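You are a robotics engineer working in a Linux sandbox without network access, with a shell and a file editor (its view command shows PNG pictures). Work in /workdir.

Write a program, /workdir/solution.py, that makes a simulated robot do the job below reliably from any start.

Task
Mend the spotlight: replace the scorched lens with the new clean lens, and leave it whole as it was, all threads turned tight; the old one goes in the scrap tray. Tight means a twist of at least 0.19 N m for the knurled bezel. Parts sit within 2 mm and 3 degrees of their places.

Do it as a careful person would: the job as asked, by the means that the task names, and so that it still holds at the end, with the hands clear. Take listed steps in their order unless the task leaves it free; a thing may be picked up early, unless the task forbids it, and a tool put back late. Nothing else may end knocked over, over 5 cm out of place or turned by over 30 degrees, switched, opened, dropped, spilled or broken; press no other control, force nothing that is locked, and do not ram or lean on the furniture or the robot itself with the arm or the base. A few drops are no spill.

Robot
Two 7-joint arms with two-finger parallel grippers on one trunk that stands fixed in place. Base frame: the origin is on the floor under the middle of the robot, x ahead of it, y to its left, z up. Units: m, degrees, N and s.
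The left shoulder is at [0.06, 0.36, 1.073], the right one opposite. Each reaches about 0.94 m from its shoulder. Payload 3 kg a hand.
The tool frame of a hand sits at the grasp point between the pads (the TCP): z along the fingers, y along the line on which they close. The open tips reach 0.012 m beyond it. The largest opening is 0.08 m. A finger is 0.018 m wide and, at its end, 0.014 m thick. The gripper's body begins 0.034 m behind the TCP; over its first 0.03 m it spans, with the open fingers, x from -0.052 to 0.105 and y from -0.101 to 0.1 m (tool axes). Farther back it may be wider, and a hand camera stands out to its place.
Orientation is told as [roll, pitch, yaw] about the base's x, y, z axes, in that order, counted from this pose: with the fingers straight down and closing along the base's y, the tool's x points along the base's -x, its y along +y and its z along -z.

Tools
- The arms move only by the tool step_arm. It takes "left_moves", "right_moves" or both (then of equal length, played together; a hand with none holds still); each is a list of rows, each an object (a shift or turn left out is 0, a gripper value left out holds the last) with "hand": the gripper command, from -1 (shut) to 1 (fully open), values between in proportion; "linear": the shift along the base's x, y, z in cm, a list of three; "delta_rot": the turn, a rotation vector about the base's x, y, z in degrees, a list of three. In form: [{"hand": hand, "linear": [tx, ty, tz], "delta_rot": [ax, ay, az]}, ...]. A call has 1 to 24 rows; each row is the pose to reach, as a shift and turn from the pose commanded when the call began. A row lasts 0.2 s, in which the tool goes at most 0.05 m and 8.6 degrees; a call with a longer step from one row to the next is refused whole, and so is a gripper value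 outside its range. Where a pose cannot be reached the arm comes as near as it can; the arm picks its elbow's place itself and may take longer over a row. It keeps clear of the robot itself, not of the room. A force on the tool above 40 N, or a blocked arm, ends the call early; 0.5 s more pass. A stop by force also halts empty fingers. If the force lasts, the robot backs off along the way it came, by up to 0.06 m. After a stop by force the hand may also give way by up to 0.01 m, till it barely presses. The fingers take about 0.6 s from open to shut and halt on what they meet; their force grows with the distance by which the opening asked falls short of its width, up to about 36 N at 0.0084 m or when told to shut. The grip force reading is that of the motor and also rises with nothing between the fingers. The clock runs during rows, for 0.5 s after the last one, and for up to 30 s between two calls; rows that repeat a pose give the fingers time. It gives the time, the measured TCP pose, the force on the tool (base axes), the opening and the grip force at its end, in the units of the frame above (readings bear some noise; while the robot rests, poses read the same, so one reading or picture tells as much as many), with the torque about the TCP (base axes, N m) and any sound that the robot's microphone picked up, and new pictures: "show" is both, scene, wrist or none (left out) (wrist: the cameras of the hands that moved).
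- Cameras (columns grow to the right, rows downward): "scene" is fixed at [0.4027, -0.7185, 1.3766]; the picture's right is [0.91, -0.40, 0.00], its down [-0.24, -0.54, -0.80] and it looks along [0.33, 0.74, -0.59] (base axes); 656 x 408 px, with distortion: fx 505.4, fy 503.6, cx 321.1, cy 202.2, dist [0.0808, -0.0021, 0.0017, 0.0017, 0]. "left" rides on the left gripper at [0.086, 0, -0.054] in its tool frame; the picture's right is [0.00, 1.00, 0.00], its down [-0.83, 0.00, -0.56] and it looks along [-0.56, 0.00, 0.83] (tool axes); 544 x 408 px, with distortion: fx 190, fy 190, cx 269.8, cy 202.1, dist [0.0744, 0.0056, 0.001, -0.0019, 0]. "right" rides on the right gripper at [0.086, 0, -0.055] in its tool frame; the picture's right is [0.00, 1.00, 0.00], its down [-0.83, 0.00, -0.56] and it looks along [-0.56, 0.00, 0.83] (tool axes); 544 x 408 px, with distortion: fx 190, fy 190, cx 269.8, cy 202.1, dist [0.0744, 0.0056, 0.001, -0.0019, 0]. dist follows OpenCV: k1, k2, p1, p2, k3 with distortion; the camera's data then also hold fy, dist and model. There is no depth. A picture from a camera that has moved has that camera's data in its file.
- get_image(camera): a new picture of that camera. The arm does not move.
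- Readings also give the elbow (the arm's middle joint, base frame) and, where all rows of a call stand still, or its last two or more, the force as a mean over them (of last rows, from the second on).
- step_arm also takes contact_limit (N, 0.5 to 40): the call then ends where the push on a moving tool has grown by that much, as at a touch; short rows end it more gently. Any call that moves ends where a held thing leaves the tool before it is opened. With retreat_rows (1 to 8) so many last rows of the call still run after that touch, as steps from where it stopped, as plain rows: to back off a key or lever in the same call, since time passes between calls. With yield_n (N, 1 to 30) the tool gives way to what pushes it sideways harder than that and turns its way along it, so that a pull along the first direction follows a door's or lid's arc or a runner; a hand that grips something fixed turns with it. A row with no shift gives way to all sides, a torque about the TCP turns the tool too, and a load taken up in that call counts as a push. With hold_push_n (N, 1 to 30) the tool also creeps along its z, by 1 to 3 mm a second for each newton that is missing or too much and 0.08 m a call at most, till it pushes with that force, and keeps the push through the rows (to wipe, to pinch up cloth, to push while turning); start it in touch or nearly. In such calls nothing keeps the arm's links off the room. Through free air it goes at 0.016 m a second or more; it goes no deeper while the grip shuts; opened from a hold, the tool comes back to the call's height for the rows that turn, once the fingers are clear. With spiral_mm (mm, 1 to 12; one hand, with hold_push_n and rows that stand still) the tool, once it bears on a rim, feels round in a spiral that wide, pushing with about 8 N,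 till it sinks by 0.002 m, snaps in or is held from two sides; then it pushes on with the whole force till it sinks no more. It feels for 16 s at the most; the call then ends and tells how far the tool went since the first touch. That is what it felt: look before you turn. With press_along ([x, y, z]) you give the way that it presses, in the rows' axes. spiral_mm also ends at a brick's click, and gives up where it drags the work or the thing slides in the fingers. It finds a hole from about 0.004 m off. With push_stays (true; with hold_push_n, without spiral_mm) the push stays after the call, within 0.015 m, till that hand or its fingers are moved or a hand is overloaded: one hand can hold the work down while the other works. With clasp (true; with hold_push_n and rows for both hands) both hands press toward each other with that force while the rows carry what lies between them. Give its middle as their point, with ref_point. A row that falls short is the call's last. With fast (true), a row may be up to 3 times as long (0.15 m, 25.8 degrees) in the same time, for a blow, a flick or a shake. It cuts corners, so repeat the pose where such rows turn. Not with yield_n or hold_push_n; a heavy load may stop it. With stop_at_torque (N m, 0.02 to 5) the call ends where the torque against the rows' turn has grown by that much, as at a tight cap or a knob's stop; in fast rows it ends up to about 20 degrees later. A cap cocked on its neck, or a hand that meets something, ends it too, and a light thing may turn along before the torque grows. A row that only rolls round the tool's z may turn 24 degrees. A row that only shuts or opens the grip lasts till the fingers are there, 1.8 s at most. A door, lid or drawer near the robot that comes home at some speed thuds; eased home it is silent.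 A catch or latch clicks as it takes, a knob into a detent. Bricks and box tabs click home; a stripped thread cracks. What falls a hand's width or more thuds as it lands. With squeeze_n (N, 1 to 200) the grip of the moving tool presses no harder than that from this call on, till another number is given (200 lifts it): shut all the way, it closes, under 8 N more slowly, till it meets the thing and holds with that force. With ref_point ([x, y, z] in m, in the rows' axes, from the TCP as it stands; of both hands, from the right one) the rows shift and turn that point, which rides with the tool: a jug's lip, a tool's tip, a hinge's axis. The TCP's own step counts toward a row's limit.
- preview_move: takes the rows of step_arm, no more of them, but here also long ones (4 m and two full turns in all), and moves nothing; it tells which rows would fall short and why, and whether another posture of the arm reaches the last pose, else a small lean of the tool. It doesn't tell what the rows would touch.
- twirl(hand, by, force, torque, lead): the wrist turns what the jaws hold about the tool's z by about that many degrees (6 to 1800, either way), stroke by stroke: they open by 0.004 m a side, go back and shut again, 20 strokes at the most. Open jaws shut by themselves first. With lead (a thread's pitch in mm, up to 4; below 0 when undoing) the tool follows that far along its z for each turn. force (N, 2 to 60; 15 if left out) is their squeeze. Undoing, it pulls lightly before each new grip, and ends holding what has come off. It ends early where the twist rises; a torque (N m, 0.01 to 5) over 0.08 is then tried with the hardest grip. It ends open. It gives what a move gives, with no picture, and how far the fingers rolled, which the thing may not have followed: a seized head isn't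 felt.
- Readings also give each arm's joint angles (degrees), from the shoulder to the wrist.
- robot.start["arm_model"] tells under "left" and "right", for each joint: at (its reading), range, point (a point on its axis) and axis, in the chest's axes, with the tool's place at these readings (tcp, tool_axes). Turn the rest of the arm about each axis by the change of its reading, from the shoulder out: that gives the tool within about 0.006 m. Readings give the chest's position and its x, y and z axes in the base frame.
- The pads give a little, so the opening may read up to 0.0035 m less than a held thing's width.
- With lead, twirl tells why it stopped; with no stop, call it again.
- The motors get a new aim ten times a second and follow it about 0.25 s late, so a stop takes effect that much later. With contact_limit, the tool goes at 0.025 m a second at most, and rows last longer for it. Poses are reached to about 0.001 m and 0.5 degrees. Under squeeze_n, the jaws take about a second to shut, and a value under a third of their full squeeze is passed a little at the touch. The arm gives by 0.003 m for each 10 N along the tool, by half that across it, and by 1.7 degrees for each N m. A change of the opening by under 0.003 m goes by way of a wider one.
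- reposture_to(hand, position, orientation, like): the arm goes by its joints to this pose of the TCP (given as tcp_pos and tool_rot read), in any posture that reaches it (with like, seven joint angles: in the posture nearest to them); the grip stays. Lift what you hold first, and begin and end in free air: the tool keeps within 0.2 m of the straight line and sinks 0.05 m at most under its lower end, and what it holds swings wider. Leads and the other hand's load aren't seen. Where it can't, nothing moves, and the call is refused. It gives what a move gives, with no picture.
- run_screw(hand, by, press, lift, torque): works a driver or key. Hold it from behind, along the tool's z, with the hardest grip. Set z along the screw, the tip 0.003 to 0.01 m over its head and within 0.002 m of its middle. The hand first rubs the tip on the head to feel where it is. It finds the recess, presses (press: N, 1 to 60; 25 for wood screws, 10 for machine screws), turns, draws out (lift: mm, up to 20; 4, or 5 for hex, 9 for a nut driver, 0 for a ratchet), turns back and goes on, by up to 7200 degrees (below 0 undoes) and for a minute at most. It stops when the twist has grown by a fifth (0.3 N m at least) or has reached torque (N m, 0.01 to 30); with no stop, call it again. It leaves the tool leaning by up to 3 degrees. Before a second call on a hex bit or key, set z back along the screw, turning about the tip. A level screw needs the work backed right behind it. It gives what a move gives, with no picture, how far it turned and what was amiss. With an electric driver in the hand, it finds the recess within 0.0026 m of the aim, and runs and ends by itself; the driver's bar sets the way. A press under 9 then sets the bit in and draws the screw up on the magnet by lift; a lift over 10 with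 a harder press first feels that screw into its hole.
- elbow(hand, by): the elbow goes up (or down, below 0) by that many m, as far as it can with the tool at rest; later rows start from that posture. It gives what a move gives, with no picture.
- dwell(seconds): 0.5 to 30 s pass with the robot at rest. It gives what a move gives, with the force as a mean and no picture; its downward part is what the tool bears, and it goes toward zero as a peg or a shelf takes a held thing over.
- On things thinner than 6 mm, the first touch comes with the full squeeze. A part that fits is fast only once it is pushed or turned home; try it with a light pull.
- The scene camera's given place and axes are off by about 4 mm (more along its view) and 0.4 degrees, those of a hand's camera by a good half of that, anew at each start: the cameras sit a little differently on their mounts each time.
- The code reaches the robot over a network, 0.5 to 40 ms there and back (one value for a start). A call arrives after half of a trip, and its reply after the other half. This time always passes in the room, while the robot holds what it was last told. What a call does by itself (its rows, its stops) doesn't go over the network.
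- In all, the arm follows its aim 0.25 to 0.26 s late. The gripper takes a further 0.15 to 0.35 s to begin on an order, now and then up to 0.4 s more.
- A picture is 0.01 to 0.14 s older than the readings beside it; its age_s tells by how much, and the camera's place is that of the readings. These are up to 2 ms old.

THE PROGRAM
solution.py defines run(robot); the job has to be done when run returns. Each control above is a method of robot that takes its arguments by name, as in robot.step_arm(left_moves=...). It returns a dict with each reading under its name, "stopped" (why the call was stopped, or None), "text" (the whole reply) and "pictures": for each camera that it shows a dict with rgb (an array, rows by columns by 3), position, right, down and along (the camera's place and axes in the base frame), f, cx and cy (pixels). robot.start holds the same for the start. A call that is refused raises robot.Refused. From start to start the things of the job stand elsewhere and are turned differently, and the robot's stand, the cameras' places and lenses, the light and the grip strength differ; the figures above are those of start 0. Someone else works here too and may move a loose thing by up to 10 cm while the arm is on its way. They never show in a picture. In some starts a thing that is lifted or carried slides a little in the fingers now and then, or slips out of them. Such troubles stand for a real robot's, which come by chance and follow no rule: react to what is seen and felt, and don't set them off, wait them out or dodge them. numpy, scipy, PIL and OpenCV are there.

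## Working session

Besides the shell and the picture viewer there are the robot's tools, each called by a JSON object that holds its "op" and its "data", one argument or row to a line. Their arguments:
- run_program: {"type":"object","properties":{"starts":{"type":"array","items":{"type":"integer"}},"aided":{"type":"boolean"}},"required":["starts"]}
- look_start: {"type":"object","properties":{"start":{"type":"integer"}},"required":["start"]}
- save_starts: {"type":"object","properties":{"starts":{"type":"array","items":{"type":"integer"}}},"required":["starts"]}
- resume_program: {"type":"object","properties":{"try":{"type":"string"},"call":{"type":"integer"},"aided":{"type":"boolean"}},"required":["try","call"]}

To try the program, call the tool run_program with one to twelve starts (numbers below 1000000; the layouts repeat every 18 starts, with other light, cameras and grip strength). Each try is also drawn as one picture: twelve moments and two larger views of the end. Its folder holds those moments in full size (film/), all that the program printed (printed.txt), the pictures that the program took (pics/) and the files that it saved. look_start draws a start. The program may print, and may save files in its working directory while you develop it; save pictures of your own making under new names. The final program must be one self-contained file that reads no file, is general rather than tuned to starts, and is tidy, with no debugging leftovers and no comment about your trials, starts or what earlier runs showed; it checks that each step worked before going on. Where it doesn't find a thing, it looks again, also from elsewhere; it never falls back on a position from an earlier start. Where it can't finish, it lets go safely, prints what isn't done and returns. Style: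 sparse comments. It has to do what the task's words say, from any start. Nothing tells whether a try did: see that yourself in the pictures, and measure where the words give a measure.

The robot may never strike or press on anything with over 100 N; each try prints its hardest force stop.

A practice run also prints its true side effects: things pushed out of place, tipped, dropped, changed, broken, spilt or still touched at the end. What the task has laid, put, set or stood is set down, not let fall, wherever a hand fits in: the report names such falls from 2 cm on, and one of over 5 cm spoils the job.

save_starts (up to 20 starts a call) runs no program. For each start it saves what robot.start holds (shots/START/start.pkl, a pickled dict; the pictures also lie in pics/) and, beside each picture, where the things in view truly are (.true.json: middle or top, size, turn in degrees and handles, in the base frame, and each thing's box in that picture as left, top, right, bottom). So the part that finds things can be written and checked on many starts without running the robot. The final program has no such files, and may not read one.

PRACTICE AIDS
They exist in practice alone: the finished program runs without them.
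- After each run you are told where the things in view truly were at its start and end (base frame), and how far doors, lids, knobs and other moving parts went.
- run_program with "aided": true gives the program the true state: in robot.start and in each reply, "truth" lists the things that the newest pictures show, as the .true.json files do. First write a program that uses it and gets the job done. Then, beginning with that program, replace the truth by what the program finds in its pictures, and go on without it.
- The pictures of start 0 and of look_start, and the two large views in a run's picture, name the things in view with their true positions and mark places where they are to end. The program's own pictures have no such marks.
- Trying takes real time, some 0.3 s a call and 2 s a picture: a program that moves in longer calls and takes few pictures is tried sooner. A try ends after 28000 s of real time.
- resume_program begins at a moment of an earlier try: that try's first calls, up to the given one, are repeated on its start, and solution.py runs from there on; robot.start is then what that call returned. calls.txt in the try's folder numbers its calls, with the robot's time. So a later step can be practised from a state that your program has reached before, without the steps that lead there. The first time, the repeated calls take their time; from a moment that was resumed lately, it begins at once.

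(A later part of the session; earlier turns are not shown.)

```bash
cd /workdir && cut -c1-230 runs/017_start27/log.txt | head -90
```

```text
[0 0] == find the spotlight, the clean lens and the tray
[3 4.0]       truth [('clean', [0.583, -0.069, 0.749], 0), ('knurl', [0.765, -0.11, 0.825], 0), ('scorc', [0.765, -0.11, 0.827], 0), ('scrap', [0.625, -0.186, 0.752], 0)]
[4 5.0]       truth [('clean', [0.583, -0.069, 0.749], 0), ('knurl', [0.765, -0.11, 0.825], 0), ('scorc', [0.765, -0.11, 0.827], 0), ('scrap', [0.625, -0.186, 0.752], 0)]
[4 5.0]    spotlight [ 0.7625 -0.1111  0.8238]
[7 13.4]       truth [('clean', [0.583, -0.069, 0.749], 0), ('knurl', [0.765, -0.11, 0.825], 0), ('scorc', [0.765, -0.11, 0.827], 0), ('scrap', [0.625, -0.186, 0.752], 0)]
[11 19.8]       truth [('clean', [0.583, -0.069, 0.749], 0), ('knurl', [0.765, -0.11, 0.825], 0), ('scorc', [0.765, -0.11, 0.827], 0), ('scrap', [0.625, -0.186, 0.752], 0)]
[13 22.1]       truth [('clean', [0.583, -0.069, 0.749], 0), ('knurl', [0.765, -0.11, 0.825], 0), ('scorc', [0.765, -0.11, 0.827], 0), ('scrap', [0.625, -0.186, 0.752], 0)]
[15 24.5]       truth [('clean', [0.583, -0.069, 0.749], 0), ('knurl', [0.765, -0.11, 0.825], 0), ('scorc', [0.765, -0.11, 0.827], 0), ('scrap', [0.625, -0.186, 0.752], 0)]
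[17 26.8]       truth [('clean', [0.583, -0.069, 0.749], 0), ('knurl', [0.765, -0.11, 0.825], 0), ('scorc', [0.765, -0.11, 0.827], 0), ('scrap', [0.625, -0.186, 0.752], 0)]
[24 36.0]    calibrated 0.7398 [ 0.7649 -0.1097] [-0.2601  0.4209  1.7875 -1.4252 -1.9826 -1.2858]
[24 36.0]       cand clean lens [ 0.5825 -0.07  ] 1.0 0.65 2.3
[24 36.0] == take the bezel off
[67 97.3]    aside bezel 0 [ 0.6775 -0.0275  0.7563] [  0.       0.     178.2969] [-45, 393, -38, -42, -40, -41, -15, -18]
[69 102.5]       truth [('clean', [0.583, -0.069, 0.749], 0), ('knurl', [0.677, -0.027, 0.767], 0), ('scorc', [0.765, -0.11, 0.827], 0), ('scrap', [0.625, -0.186, 0.752], 0)]
[69 102.5]       tray None
[74 109.3]       truth [('clean', [0.583, -0.069, 0.749], 0), ('knurl', [0.677, -0.02, 0.753], 0), ('scorc', [0.765, -0.11, 0.827], 0), ('scrap', [0.625, -0.186, 0.752], 0)]
[74 109.3]       cand bezel [ 0.675 -0.02 ] 1.0 0.61 2.52
[74 109.3]       cand bezel [ 0.51   -0.0725] 0.36 0.11 0.57
[74 109.3]       cand bezel [ 0.555 -0.245] 0.34 0.11 0.57
[74 109.3]       cand bezel [ 0.49  -0.075] 0.34 0.07 0.47
[74 109.3] == put the scorched lens in the scrap tray
[82 118.9]    plan tray (5, 'right', array([ 0.6275, -0.185 ,  0.7635]), array([  0.    ,   0.    , 167.1354]))
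[84 124.1]       truth [('clean', [0.583, -0.069, 0.749], 0), ('knurl', [0.677, -0.02, 0.753], 0), ('scorc', [0.626, -0.185, 0.78], 0), ('scrap', [0.625, -0.186, 0.752], 0)]
[84 124.1]       tray Tray(centre=array([ 0.635 , -0.1825]), turn=np.float64(0.2617993877991494))
[87 129.2]       truth [('clean', [0.583, -0.069, 0.749], 0), ('knurl', [0.677, -0.02, 0.753], 0), ('scorc', [0.628, -0.185, 0.753], 0), ('scrap', [0.625, -0.186, 0.752], 0)]
[87 129.2]       tray None
[90 136.3]       truth [('clean', [0.583, -0.069, 0.749], 0), ('knurl', [0.677, -0.02, 0.753], 0), ('scorc', [0.635, -0.184, 0.864], 0), ('scrap', [0.625, -0.186, 0.752], 0)]
[90 136.3]       tray Tray(centre=array([ 0.63 , -0.185]), turn=np.float64(1.8325957145940461))
[90 136.3]    plan tray (4, 'right', array([ 0.63  , -0.185 ,  0.7635]), array([ 0.    ,  0.    , 17.0646]))
[92 139.5]       truth [('clean', [0.583, -0.069, 0.749], 0), ('knurl', [0.677, -0.02, 0.753], 0), ('scorc', [0.63, -0.184, 0.781], 0), ('scrap', [0.625, -0.186, 0.752], 0)]
[92 139.5]       tray Tray(centre=array([ 0.6175, -0.185 ]), turn=np.float64(0.2617993877991494))
[92 139.5]    plan tray (4, 'right', array([ 0.6175, -0.185 ,  0.7635]), array([ 0.    ,  0.    , 17.4242]))
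[94 141.9]       truth [('clean', [0.583, -0.069, 0.749], 0), ('knurl', [0.677, -0.02, 0.753], 0), ('scorc', [0.617, -0.186, 0.769], 0), ('scrap', [0.625, -0.186, 0.752], 0)]
[94 141.9]       tray None
[97 145.3]       truth [('clean', [0.583, -0.069, 0.749], 0), ('knurl', [0.677, -0.02, 0.753], 0), ('scorc', [0.618, -0.184, 0.864], 0), ('scrap', [0.625, -0.186, 0.752], 0)]
[97 145.3]       tray Tray(centre=array([ 0.6275, -0.185 ]), turn=np.float64(1.8325957145940461))
[97 145.3]    plan tray (4, 'right', array([ 0.6275, -0.185 ,  0.7635]), array([ 0.    ,  0.    , 17.1354]))
[99 148.4]       truth [('clean', [0.583, -0.069, 0.749], 0), ('knurl', [0.677, -0.02, 0.753], 0), ('scorc', [0.627, -0.185, 0.781], 0), ('scrap', [0.625, -0.186, 0.752], 0)]
[99 148.4]       tray Tray(centre=array([ 0.6175, -0.185 ]), turn=np.float64(0.2617993877991494))
[99 148.4]    plan tray (4, 'right', array([ 0.6175, -0.185 ,  0.7635]), array([ 0.    ,  0.    , 17.4242]))
[101 150.7]       truth [('clean', [0.583, -0.069, 0.749], 0), ('knurl', [0.677, -0.02, 0.753], 0), ('scorc', [0.618, -0.185, 0.769], 0), ('scrap', [0.625, -0.186, 0.752], 0)]
[101 150.7]       tray Tray(centre=array([ 0.615, -0.185]), turn=np.float64(0.2617993877991494))
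[104 155.4]       truth [('clean', [0.583, -0.069, 0.749], 0), ('knurl', [0.677, -0.02, 0.753], 0), ('scorc', [0.617, -0.186, 0.753], 0), ('scrap', [0.625, -0.186, 0.752], 0)]
[104 155.4]       tray None
[107 158.9]       truth [('clean', [0.583, -0.069, 0.749], 0), ('knurl', [0.677, -0.02, 0.753], 0), ('scorc', [0.616, -0.185, 0.864], 0), ('scrap', [0.625, -0.186, 0.752], 0)]
[107 158.9]       tray Tray(centre=array([ 0.6275, -0.185 ]), turn=np.float64(1.8325957145940461))
[107 158.9] HITCH scrap_old_lens Hitch('the scrap tray is not where it was seen')
[107 158.9]    plan tray (4, 'right', array([ 0.6275, -0.185 ,  0.7635]), array([ 0.    ,  0.    , 17.1354]))
[109 162.2]       truth [('clean', [0.583, -0.069, 0.749], 0), ('knurl', [0.677, -0.02, 0.753], 0), ('scorc', [0.626, -0.184, 0.78], 1), ('scrap', [0.625, -0.186, 0.752], 0)]
[109 162.2]       tray Tray(centre=array([ 0.6175, -0.185 ]), turn=np.float64(0.2617993877991494))
[109 162.2]    plan tray (4, 'right', array([ 0.6175, -0.185 ,  0.7635]), array([ 0.    ,  0.    , 17.4242]))
[111 164.5]       truth [('clean', [0.583, -0.069, 0.749], 0), ('knurl', [0.677, -0.02, 0.753], 0), ('scorc', [0.617, -0.185, 0.768], 0), ('scrap', [0.625, -0.186, 0.752], 0)]
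[111 164.5]       tray None
[114 167.8]       truth [('clean', [0.583, -0.069, 0.749], 0), ('knurl', [0.677, -0.02, 0.753], 0), ('scorc', [0.618, -0.184, 0.863], 0), ('scrap', [0.625, -0.186, 0.752], 0)]
[114 167.8]       tray Tray(centre=array([ 0.6275, -0.185 ]), turn=np.float64(1.8325957145940461))
[114 167.8]    plan tray (4, 'right', array([ 0.6275, -0.185 ,  0.7635]), array([ 0.    ,  0.    , 17.1354]))
[116 170.8]       truth [('clean', [0.583, -0.069, 0.749], 0), ('knurl', [0.677, -0.02, 0.753], 0), ('scorc', [0.626, -0.185, 0.777], 0), ('scrap', [0.625, -0.186, 0.752], 0)]
[116 170.8]       tray Tray(centre=array([ 0.6175, -0.185 ]), turn=np.float64(0.2617993877991494))
[116 170.8]    plan tray (4, 'right', array([ 0.6175, -0.185 ,  0.7635]), array([ 0.    ,  0.    , 17.4242]))
[118 173.1]       truth [('clean', [0.583, -0.069, 0.749], 0), ('knurl', [0.677, -0.02, 0.753], 0), ('scorc', [0.617, -0.185, 0.764], 0), ('scrap', [0.625, -0.186, 0.752], 0)]
[118 173.1]       tray None
[121 176.4]       truth [('clean', [0.583, -0.069, 0.749], 0), ('knurl', [0.677, -0.02, 0.753], 0), ('scorc', [0.617, -0.186, 0.861], 0), ('scrap', [0.625, -0.186, 0.752], 0)]
[121 176.4]       tray Tray(centre=array([ 0.6275, -0.185 ]), turn=np.float64(1.8325957145940461))
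[121 176.4]    plan tray (4, 'right', array([ 0.6275, -0.185 ,  0.7635]), array([ 0.    ,  0.    , 17.1354]))
[123 179.5]       truth [('clean', [0.583, -0.069, 0.749], 0), ('knurl', [0.677, -0.02, 0.753], 0), ('scorc', [0.627, -0.185, 0.777], 0), ('scrap', [0.625, -0.186, 0.752], 0)]
[123 179.5]       tray Tray(centre=array([ 0.6175, -0.185 ]), turn=np.float64(0.2617993877991494))
[123 179.5] HITCH scrap_old_lens Hitch('the scrap tray is not where it was seen')
[123 179.5]    plan tray (4, 'right', array([ 0.6175, -0.185 ,  0.7635]), array([ 0.    ,  0.    , 17.4242]))
[125 181.8]       truth [('clean', [0.583, -0.069, 0.749], 0), ('knurl', [0.677, -0.02, 0.753], 0), ('scorc', [0.617, -0.185, 0.765], 0), ('scrap', [0.625, -0.186, 0.752], 0)]
[125 181.8]       tray None
[128 185.1]       truth [('clean', [0.583, -0.069, 0.749], 0), ('knurl', [0.677, -0.02, 0.753], 0), ('scorc', [0.616, -0.186, 0.861], 0), ('scrap', [0.625, -0.186, 0.752], 0)]
[128 185.1]       tray Tray(centre=array([ 0.6275, -0.185 ]), turn=np.float64(1.8325957145940461))
[128 185.1]    plan tray (4, 'right', array([ 0.6275, -0.185 ,  0.7635]), array([ 0.    ,  0.    , 17.1354]))
[130 188.0] HITCH scrap_old_lens Slipped(Part(name='scorched lens', radius=0.0204, height=0.0146, inner=0.0153, rise=0.003, foot=0.0087, grip=0.011), array([ 0.6264, -0.1847,  0.7899]))
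[134 192.5]       truth [('clean', [0.583, -0.069, 0.749], 0), ('knurl', [0.677, -0.02, 0.753], 0), ('scorc', [0.626, -0.185, 0.753], 0), ('scrap', [0.625, -0.186, 0.752], 0)]
[134 192.5]       tray Tray(centre=array([ 0.63 , -0.185]), turn=np.float64(1.8325957145940461))
[134 192.5]       cand scorched lens [ 0.63   -0.1825] 0.86 0.57 2.29
[134 192.5]       cand scorched lens [0.7225 0.33  ] 0.35 0.27 0.34
[134 192.5]    plan scorched lens (5, 'right', array([ 0.6281, -0.1842,  0.7635]), array([ 0.    ,  0.    , 57.1879]))
[137 196.6]       truth [('clean', [0.583, -0.069, 0.749], 0), ('knurl', [0.677, -0.02, 0.753], 0), ('scorc', [0.626, -0.185, 0.753], 0), ('scrap', [0.625, -0.186, 0.752], 0)]
[137 196.6]       tray Tray(centre=array([ 0.6275, -0.1825]), turn=np.float64(1.8325957145940461))
[137 196.6]       cand scorched lens [ 0.63 -0.18] 0.81 0.5 2.12
[137 196.6]       cand scorched lens [ 0.6575 -0.2325] 0.38 0.07 0.51
[142 203.5]       truth [('clean', [0.583, -0.069, 0.749], 0), ('knurl', [0.677, -0.02, 0.753], 0), ('scorc', [0.626, -0.185, 0.753], 0), ('scrap', [0.625, -0.186, 0.752], 0)]
[142 203.5]       tray Tray(centre=array([ 0.63  , -0.1775]), turn=np.float64(1.8325957145940461))
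[142 203.5]       cand scorched lens [ 0.63 -0.18] 0.75 0.54 2.12
[147 210.3]    plan tray (4, 'right', array([ 0.63  , -0.1775,  0.7635]), array([ 0.    ,  0.    , 57.7509]))
[149 212.4]       truth [('clean', [0.583, -0.069, 0.749], 0), ('knurl', [0.677, -0.02, 0.753], 0), ('scorc', [0.631, -0.178, 0.781], 0), ('scrap', [0.625, -0.186, 0.752], 0)]
[149 212.4]       tray Tray(centre=array([ 0.6175, -0.185 ]), turn=np.float64(0.2617993877991494))
[149 212.4]    plan tray (4, 'right', array([ 0.6175, -0.185 ,  0.7635]), array([ 0.    ,  0.    , 57.4242]))
```

```bash
cd /workdir && wc -l src/*.py && cat src/a_head.py src/b_view.py
```

```text
   93 src/a_head.py
  110 src/b_view.py
  124 src/c_find.py
  126 src/d_hand.py
   80 src/e_bench.py
  518 src/f_job.py
   17 src/z_dbg.py
 1068 total
"""Mends the spotlight: bezel off, scorched lens into the tray, clean lens in, bezel on and tight."""
import itertools
from collections import namedtuple

import cv2
import numpy as np
from scipy import ndimage
from scipy.optimize import least_squares
from scipy.spatial.transform import Rotation

# Round parts: outer radius and height of the side, radius and rise of the circle on the top face,
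# and from the middle down to the foot and up to the TCP of a hand that holds it.
Part = namedtuple("Part", "name radius height inner rise foot grip")
BEZEL = Part("bezel", 0.0285, 0.025, 0.017, 0.0, 0.0125, 0.004)
OLD = Part("scorched lens", 0.0204, 0.0146, 0.0153, 0.003, 0.0087, 0.011)
NEW = OLD._replace(name="clean lens")
TRAY = np.array([0.10, 0.12, 0.024])
TRAY_FLOOR = 0.004

# Heights on the spotlight, above the bench.
TOP, SEAT, RIM = 0.0974, 0.078, 0.0836
TRANSIT = 0.135

PITCH, THREAD, STROKE = 0.002, 1080, 240
TWIST = 0.38
SQUEEZE = 25
TIPS = 0.0125
REACH = 0.713
LEANS = (0, 12, -12, 22, -22, 30, -28, 38, 45)

UP = np.array([0.0, 0.0, 1.0])
CELL = 0.0025
GRID = np.stack(np.meshgrid(np.arange(0.3, 1.15, CELL), np.arange(-0.55, 0.55, CELL), indexing="ij"), -1)


def at(p, z):
    return np.array([p[0], p[1], z], float)


def unit(v):
    return v / (np.linalg.norm(v, axis=-1, keepdims=True) + 1e-12)


def apart(p, q):
    return float(np.hypot(p[0] - q[0], p[1] - q[1]))


def frame(rpy):
    return Rotation.from_euler("xyz", rpy, degrees=True).as_matrix() @ np.diag([-1.0, 1.0, -1.0])


def tilt(axis):
    return float(np.degrees(np.arccos(np.clip(axis[2], -1, 1))))


def rim(axis, count):
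    """Unit vectors round each axis, and the tangents that go with them."""
    u = unit(np.cross(axis, [0.13, 0.07, 0.0] + UP * (np.abs(axis[..., 2:]) < 0.8)))
    v = np.cross(axis, u)
    t = np.linspace(0, 2 * np.pi, count, endpoint=False)[:, None]
    u, v = u[..., None, :], v[..., None, :]
    return np.cos(t) * u + np.sin(t) * v, np.cos(t) * v - np.sin(t) * u


def drum(radius, half_height):
    ring = rim(UP, 16)[0] * radius
    return np.vstack([ring - UP * half_height, ring + UP * half_height])


def block(*spans, gap=0.014):
    sides = [np.linspace(low, high, int(np.ceil((high - low) / gap)) + 1) for low, high in spans]
    return np.array(list(itertools.product(*sides)))


GRIPPER = np.vstack([block((-0.03, 0.03), (-0.101, 0.101), (-0.1, -0.034)),
                     block((-0.052, -0.03), (-0.03, 0.03), (-0.1, -0.045)),
                     block((0.03, 0.111), (-0.016, 0.016), (-0.085, -0.048)),
                     block((-0.045, 0.045), (-0.045, 0.045), (-0.25, -0.1), gap=0.03)])


def hand_points(opening):
    finger = np.vstack([block((-0.009, 0.009), (0.0, 0.014), (-0.006, 0.012), gap=0.007),
                        block((-0.009, 0.009), (0.006, 0.027), (-0.034, -0.018), gap=0.008)]) + [0, opening / 2, 0]
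    return np.vstack([GRIPPER, finger, finger * [1, -1, 1]])


class Hitch(Exception):
    """A step did not work out; it may be tried again."""


class Slipped(Hitch):
    """The held part has left the fingers."""


def tones(rgb):
    """Redness, blueness and brightness on a log scale."""
    log = np.log(cv2.GaussianBlur(rgb.astype(np.float32), (0, 0), 0.8) + 8)
    return np.dstack([log[..., 0] - log[..., 1], log[..., 2] - log[..., 1], log[..., 1]])


def wood_hue(rgb):
    """The bench's hue in this camera; the gripper's grey along the picture's foot gives the colour cast."""
    hues = tones(rgb)[..., :2]
    hue = np.median(hues[-35:], (0, 1)) + [0.06, -0.2]
    near = (np.abs(hues - hue) < [0.035, 0.06]).all(-1)
    return np.median(hues[near], 0) if near.sum() > 500 else hue


def sample(image, pixels):
    flat = pixels.reshape(-1, pixels.shape[-2], 2).astype(np.float32)
    return cv2.remap(image, flat, None, cv2.INTER_LINEAR).reshape(pixels.shape[:-1] + image.shape[2:])


class View:
    """A hand camera's picture, its colours sorted by how they differ from the bench's."""

    def __init__(self, picture, hue, tcp, axes, opening, load=None):
        self.given = np.array(picture["position"]), np.array([picture[k] for k in ("right", "down", "along")])
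        self.focal = np.array([picture["f"], picture.get("fy", picture["f"])])
        self.middle = np.array([picture["cx"], picture["cy"]])
        self.dist = picture.get("dist", [0] * 5)
        self.shape = picture["rgb"].shape[:2]
        self.tcp, self.axes = tcp, axes
        self.correct(np.zeros(6))

        clear = np.ones(self.shape, bool)
        clear[int(0.85 * self.shape[0]):] = False
        finger = ((0.004, 0.011), (0.015, 0.011), (0.004, -0.006), (0.035, -0.02), (0.012, -0.04), (0.05, -0.04))
        for side in (-1, 1):
            corners = [(x, side * (opening / 2 + y), z) for x in (-0.01, 0.01) for y, z in finger]
            clear &= ~self.hull(tcp + corners @ axes.T)
        self.clear = clear.astype(np.float32)
        if load:
            clear &= ~self.hull(tcp + (drum(load.radius + 0.003, load.foot + 0.003) + UP * load.grip) @ axes.T)

        tone = tones(picture["rgb"])
        red, blue, light = tone[..., 0] - hue[0], tone[..., 1] - hue[1], tone[..., 2]
        woody = (np.abs(red) < 0.035) & (np.abs(blue) < 0.075)
        light = light - np.median(light[woody] if woody.sum() > 500 else light)
        masks = {
            "seen": True,
            "bare": woody & (light > -0.75) | (red < -0.15) & (blue > 0.33),
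            "dark": (light < -0.5) & (blue > 0.1),
            "tray": (red > 0.07) & (red < 0.33) & (blue < -0.42),
            BEZEL: (blue > 0.1) & (blue < 0.34) & (np.abs(red + 0.06) < 0.07) & (light > -0.85),
            NEW: (red < -0.22) & (blue < 0.05) & (blue > red),
            OLD: (red > -0.04) & (red < 0.25) & (blue < -0.04) & (blue > -0.42) & (light < -0.3) & (light > -1.5),
        }
        self.masks = {key: (mask & clear).astype(np.float32) for key, mask in masks.items()}
        self.slopes = [cv2.Sobel(tone * np.float32([2, 2, 1]), cv2.CV_32F, 1 - k, k, scale=1 / 8) for k in (0, 1)]

    def correct(self, error):
        place, axes = self.given
        self.place = place + error[:3] @ axes
        self.turn = Rotation.from_rotvec(error[3:]).as_matrix() @ axes

    def project(self, points):
        q = (points - self.place) @ self.turn.T
        depth = np.maximum(q[..., 2], 1e-3)
        x, y = q[..., 0] / depth, q[..., 1] / depth
        k1, k2, p1, p2, k3 = self.dist
        r = x * x + y * y
        gain = 1 + r * (k1 + r * (k2 + r * k3))
        bent = np.stack([x * gain + 2 * p1 * x * y + p2 * (r + 2 * x * x),
                         y * gain + p1 * (r + 2 * y * y) + 2 * p2 * x * y], -1)
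        return np.clip(bent * self.focal + self.middle, -5000, 5000)

    def hull(self, points):
        pixels = self.project(points).round().astype(np.int32)
        return cv2.fillConvexPoly(np.zeros(self.shape, np.uint8), cv2.convexHull(pixels), 1) > 0

    def plan_view(self, z, *keys):
        """The masks as they would look from above if all they show lay at height z."""
        pixels = self.project(np.dstack([GRID, np.full(GRID.shape[:2], z)]))
        return [sample(self.masks[key], pixels) for key in keys]

    def outline(self, part, centres, axes):
        """How well the edges in the picture follow the part's outline, for each of the poses."""
        out, along = rim(axes, 40)
        centres, axes = centres[:, None], axes[:, None]
        sight = self.place - centres
        above = (sight * axes).sum(-1)
        facing = (sight * out).sum(-1) > part.radius
        half = part.height / 2
        lines = [(part.radius * out + half * axes, along, facing | (above > half)),
                 (part.radius * out - half * axes, along, facing | (above < -half)),
                 (part.inner * out + (half + part.rise) * axes, along, above > half + part.rise + 0 * facing)]
        aside = sight - above[..., None] * axes
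        cos = np.minimum(1, part.radius / (np.linalg.norm(aside, axis=-1, keepdims=True) + 1e-9))
        heights = np.linspace(-0.8, 0.8, 10)[:, None] * half * axes
        for side in (-1, 1):
            flank = cos * unit(aside) + side * np.sqrt(1 - cos ** 2) * np.cross(axes, unit(aside))
            lines.append((part.radius * flank + heights, axes + 0 * heights, (cos + 0 * heights)[..., 0] < 0.6))
        offsets, along, shown = (np.concatenate(column, 1) for column in zip(*lines))

        pixels = self.project(centres + offsets)
        way = unit(self.project(centres + offsets + 1e-4 * along) - pixels)
        gx, gy = (sample(slope, pixels) for slope in self.slopes)
        across = np.linalg.norm(gx * way[..., 1:] - gy * way[..., :1], axis=-1)
        lengthwise = np.linalg.norm(gx * way[..., :1] + gy * way[..., 1:], axis=-1)
        shown = shown * sample(self.clear, pixels)
        return (shown * (across - lengthwise) / (across + lengthwise + 0.06)).sum(-1) / np.maximum(shown.sum(-1), 70)
```

```bash
cd /workdir && cat src/c_find.py src/d_hand.py
```

```text
Pose = namedtuple("Pose", "centre axis score")


class Tray(namedtuple("Tray", "centre turn")):
    def beyond(self, points):
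        """How far the points lie outside the rim; below 0 inside."""
        x, y = points[..., 0] - self.centre[0], points[..., 1] - self.centre[1]
        cos, sin = np.cos(self.turn), np.sin(self.turn)
        return np.maximum(np.abs(x * cos + y * sin) - TRAY[0] / 2, np.abs(y * cos - x * sin) - TRAY[1] / 2)


def fit(views, part, centre, axis, shifts, leans=()):
    """The pose that fits the edges best. Shifts of the centre and leans of the axis are (step, steps each way)."""
    steps = np.array([np.r_[step, 0, 0, 0] for step, _ in shifts] + [np.r_[0, 0, 0, step] for step, _ in leans])
    ranges = [range(-count, count + 1) for _, count in (*shifts, *leans)]
    best = np.r_[centre, axis]
    for _ in range(8):
        poses = best + np.array(list(itertools.product(*ranges))) @ steps
        poses[:, 3:] = unit(poses[:, 3:])
        scores = np.concatenate([np.mean([view.outline(part, some[:, :3], some[:, 3:]) for view in views], 0)
                                 for some in np.array_split(poses, len(poses) // 2000 + 1)])
        best = poses[scores.argmax()]
        steps = steps * 0.7
        ranges = [range(-2, 3) if len(steps) < 4 else range(-1, 2)] * len(steps)
    return Pose(best[:3], best[3:], float(scores.max()))


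def level(count):
    return [(step, count) for step in np.eye(3)[:2] * 0.001]


def disc(inner, outer):
    r = np.hypot(*np.mgrid[-20:21, -20:21]) * CELL
    kernel = ((r >= inner) & (r <= outer)).astype(np.float32)
    return kernel / kernel.sum()


def spread(image, kernel):
    return cv2.filter2D(image, -1, kernel, borderType=cv2.BORDER_CONSTANT)


def likeness(view, part, z):
    """For each cell of the grid, how much its colours look like the part with its middle at height z."""
    if part is BEZEL:
        own, bare = view.plan_view(z + part.height / 2, part, "bare")
        ring = disc(0.019, 0.026)
        return spread(own, ring - 0.5 * disc(0, 0.013) - 0.5 * disc(0.033, 0.04)) - spread(bare, ring)
    own, bare, grey = view.plan_view(z + part.height / 4, part, "bare", BEZEL)
    return (spread(own, disc(0, 0.021)) - spread(own + 0.6 * grey, disc(0.029, 0.037))
            - spread(bare * (1 - own), disc(0, 0.017)))


def peaks(scores, least, count):
    smooth = cv2.GaussianBlur(scores, (0, 0), 1.5)
    cells = np.argwhere((smooth == ndimage.maximum_filter(smooth, 13)) & (scores > least))
    return [(GRID[tuple(c)], float(scores[tuple(c)])) for c in sorted(cells, key=lambda c: -scores[tuple(c)])[:count]]


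def find_spotlight(views):
    """The bezel's grey ring, in the same place in all views and with a dark foot below it."""
    found = []
    for z in np.arange(0.74, 0.95, 0.006):
        ring = np.mean([likeness(view, BEZEL, z - BEZEL.foot) for view in views], 0)
        foot = np.mean([np.subtract(*view.plan_view(z - TOP, "dark", "bare")) for view in views], 0)
        found += [(score, at(p, z)) for p, score in peaks(ring + 0.5 * spread(foot, disc(0, 0.04)), 0.5, 1)]
    if not found:
        return None
    top = max(found, key=lambda f: f[0])[1]
    pose = fit(views, BEZEL, top - UP * BEZEL.foot, UP, [(step, 4) for step in np.eye(3) * 0.0015])
    return pose.centre if pose.score > 0.4 else None


def find_tray(views, bench):
    """Middle and turn of the yellow rectangle."""
    evidence = np.mean([np.subtract(*view.plan_view(bench + TRAY[2] / 2, "tray", "bare")) for view in views], 0)
    cells = np.dstack(np.mgrid[-40:41, -40:41]) * CELL
    best, tray = 0.75, None
    for turn in np.radians(np.arange(0, 180, 5)):
        beyond = Tray((0, 0), turn).beyond(cells)
        inside, band = beyond < 0, (beyond > 0.003) & (beyond < 0.018)
        scores = spread(evidence, np.float32(inside / inside.sum() - 0.6 * band / band.sum()))
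        if scores.max() > best:
            best, tray = scores.max(), Tray(GRID[np.unravel_index(scores.argmax(), scores.shape)], turn)
    return tray


def sighted(view, point, across, along):
    """Shifts across and along the line of sight."""
    ray = unit(point - view.place)
    side = unit(np.cross(ray, view.turn[1]))
    return [(side * 0.0008, across), (np.cross(ray, side) * 0.0008, across), (ray * 0.003, along)]


def calibrate(views, centre):
    """The camera's mounting error and the bezel's middle, from views all round it; its height is known."""
    error = np.zeros(6)
    for across, along in ((9, 3), (2, 1)):
        poses = [fit([view], BEZEL, centre, UP, sighted(view, centre, across, along)) for view in views]
        sights = [(view, view.turn @ (pose.centre - view.place)) for view, pose in zip(views, poses) if pose.score > 0.3]
        if len(sights) < 3:
            raise Hitch("the bezel is not seen clearly from close by")

        def misfit(x):
            result = [x[:3] / 0.0025, x[3:6] / 0.0045]
            for view, seen in sights:
                view.correct(x[:6])
                expected = view.turn @ (at(x[6:], centre[2]) - view.place)
                result += [(unit(expected) - unit(seen)) / 0.0015, [np.log(np.linalg.norm(expected) / np.linalg.norm(seen)) / 0.008]]
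            return np.concatenate(result)

        solved = least_squares(misfit, np.r_[error, centre[:2]], loss="soft_l1", x_scale=0.001)
        error, centre = solved.x[:6], at(solved.x[6:], centre[2])
        for view in views:
            view.correct(error)
    return error, centre


def in_hand(view, part):
    """Pose of a part between the fingers, where it can only slide along them and pivot."""
    x, y, z = view.axes.T
    centre = view.tcp + z * part.grip
    ray = unit(centre - view.place - y * (y @ (centre - view.place)))
    return fit([view], part, centre, -z, [(np.cross(ray, y) * 0.0009, 13), (ray * 0.003, 5)], [(x * 0.09, 7)])


class Hand:
    """One arm. p and e are the commanded TCP place and roll, pitch, yaw; the yaw is not wrapped."""

    def __init__(self, robot, side):
        self.robot, self.side, self.reply = robot, side, robot.start
        self.sign = 1 if side == "right" else -1
        self.shoulder = np.array(robot.start["chest position"]) + [0.06, -0.36 * self.sign, 0]
        self.hue, self.camera_error = None, np.zeros(6)
        self.load, self.hang, self.lean = None, 0.0, 0.0
        self.parked = False
        self.sync()

    def read(self, name):
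        return np.array(self.reply[f"{self.side}_{name}"], float)

    def bearing(self, p):
        return float(np.degrees(np.arctan2(p[1] - self.shoulder[1], p[0] - self.shoulder[0])))

    def yaws(self, p):
        """The least and greatest yaw that the wrist allows at p, with some room to spare."""
        return sorted(self.bearing(p) + self.sign * np.array([-70, 170]))

    def stretch(self, p, e):
        z = frame(e)[:, 2]
        wrist = p - 0.207 * z - self.shoulder
        return np.linalg.norm(wrist - 0.088 * unit(wrist - z * (wrist @ z)))

    def sync(self):
        self.p, self.e = self.read("tcp_pos"), self.read("tool_rot")
        rough = self.bearing(self.p) - self.sign * self.read("joint angles")[6]
        self.e[2] += 360 * np.round((rough - self.e[2]) / 360)

    def step(self, rows, **options):
        """Plays the rows and tells whether they ran to their end."""
        self.parked = False
        self.reply = self.robot.step_arm(**{f"{self.side}_moves": rows}, **options)
        stopped = self.reply["stopped"] or ""
        log(self, rows, options)  #DBG
        if stopped:
            self.sync()
        if self.load and ("left the tool" in stopped or self.read("gripper_width") < 0.008):
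            part, self.load = self.load, None
            raise Slipped(part, self.read("tcp_pos"))
        return not stopped

    def rest(self, **options):
        return self.step([{"linear": [0, 0, 0]}] * 2, **options)

    def follow(self, waypoints, stride=0.04, swing=8, **options):
        path, (p, e) = [], (self.p, self.e)
        for q, a in waypoints:
            count = max(1, int(np.ceil(max(np.linalg.norm(q - p) / stride, np.linalg.norm(a - e) / swing))))
            path += [(p + (q - p) * k / count, e + (a - e) * k / count) for k in range(1, count + 1)]
            p, e = q, a
        while path:
            count = min(24, len(path))
            while abs(path[count - 1][1][2] - self.e[2]) > 170:
                count -= 1
            rows = [{"linear": list(100 * (q - self.p)),
                     "delta_rot": list(Rotation.from_matrix(frame(a) @ frame(self.e).T).as_rotvec(degrees=True))}
                    for q, a in path[:count]]
            (self.p, self.e), path = path[count - 1], path[count:]
            if not self.step(rows, **options):
                return False
            if np.linalg.norm(self.read("tcp_pos") - self.p) > 0.004:
                self.rest()
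            if np.linalg.norm(self.read("tcp_pos") - self.p) > 0.006:
                self.sync()
                raise Hitch(f"the {self.side} arm fell short")
        return True

    def go(self, p=None, e=None, **options):
        p, e = self.p if p is None else p, self.e if e is None else e
        return self.follow([(np.array(p, float), np.array(e, float))], **options)

    def move(self, p=None, e=None, **options):
        if not self.go(p, e, **options):
            raise Hitch(f"the {self.side} hand met something")

    def roll(self, yaw, swing=22, **options):
        """Turns the upright hand about its own axis."""
        if np.abs(self.e[:2]).max() > 0.01:
            self.move(e=[0, 0, self.e[2]])
        return self.go(e=[0, 0, yaw], swing=swing, **options)

    def settle(self, p):
        """Takes up the last millimetre that friction leaves."""
        self.move(p)
        for _ in range(3):
            miss = p - self.read("tcp_pos")
            if np.hypot(*miss[:2]) < 0.0006 and abs(miss[2]) < 0.001:
                break
            self.step([{"linear": list(65 * miss)}])

    def lower(self, z):
        if not self.go(at(self.p, z), stride=0.005, contact_limit=4):
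            raise Hitch(f"the {self.side} hand met something on its way down")

    def feel(self, z):
        """Goes down slowly, to z at most; the TCP's height at the touch, or None."""
        if self.go(at(self.p, z), stride=0.0015, contact_limit=3):
            return None
        return float(self.read("tcp_pos")[2])

    def open(self, width=0.08):
        self.load = None
        self.step([{"hand": float(np.clip(width / 0.04 - 1, -1, 1))}])

    def shut(self, part):
        self.step([{"hand": -1}], squeeze_n=SQUEEZE)
        if abs(self.read("gripper_width") - 2 * part.radius) > 0.004:
            self.open()
            raise Hitch(f"the fingers did not close on the {part.name}")

    def look(self):
        self.rest(show="wrist")
        picture = self.reply["pictures"][self.side]
        if self.hue is None:
            self.hue = wood_hue(picture["rgb"])
        view = View(picture, self.hue, self.read("tcp_pos"), frame(self.read("tool_rot")),
                    float(self.read("gripper_width")), self.load)
        view.correct(self.camera_error)
        keep(self)  #DBG
        return view
```

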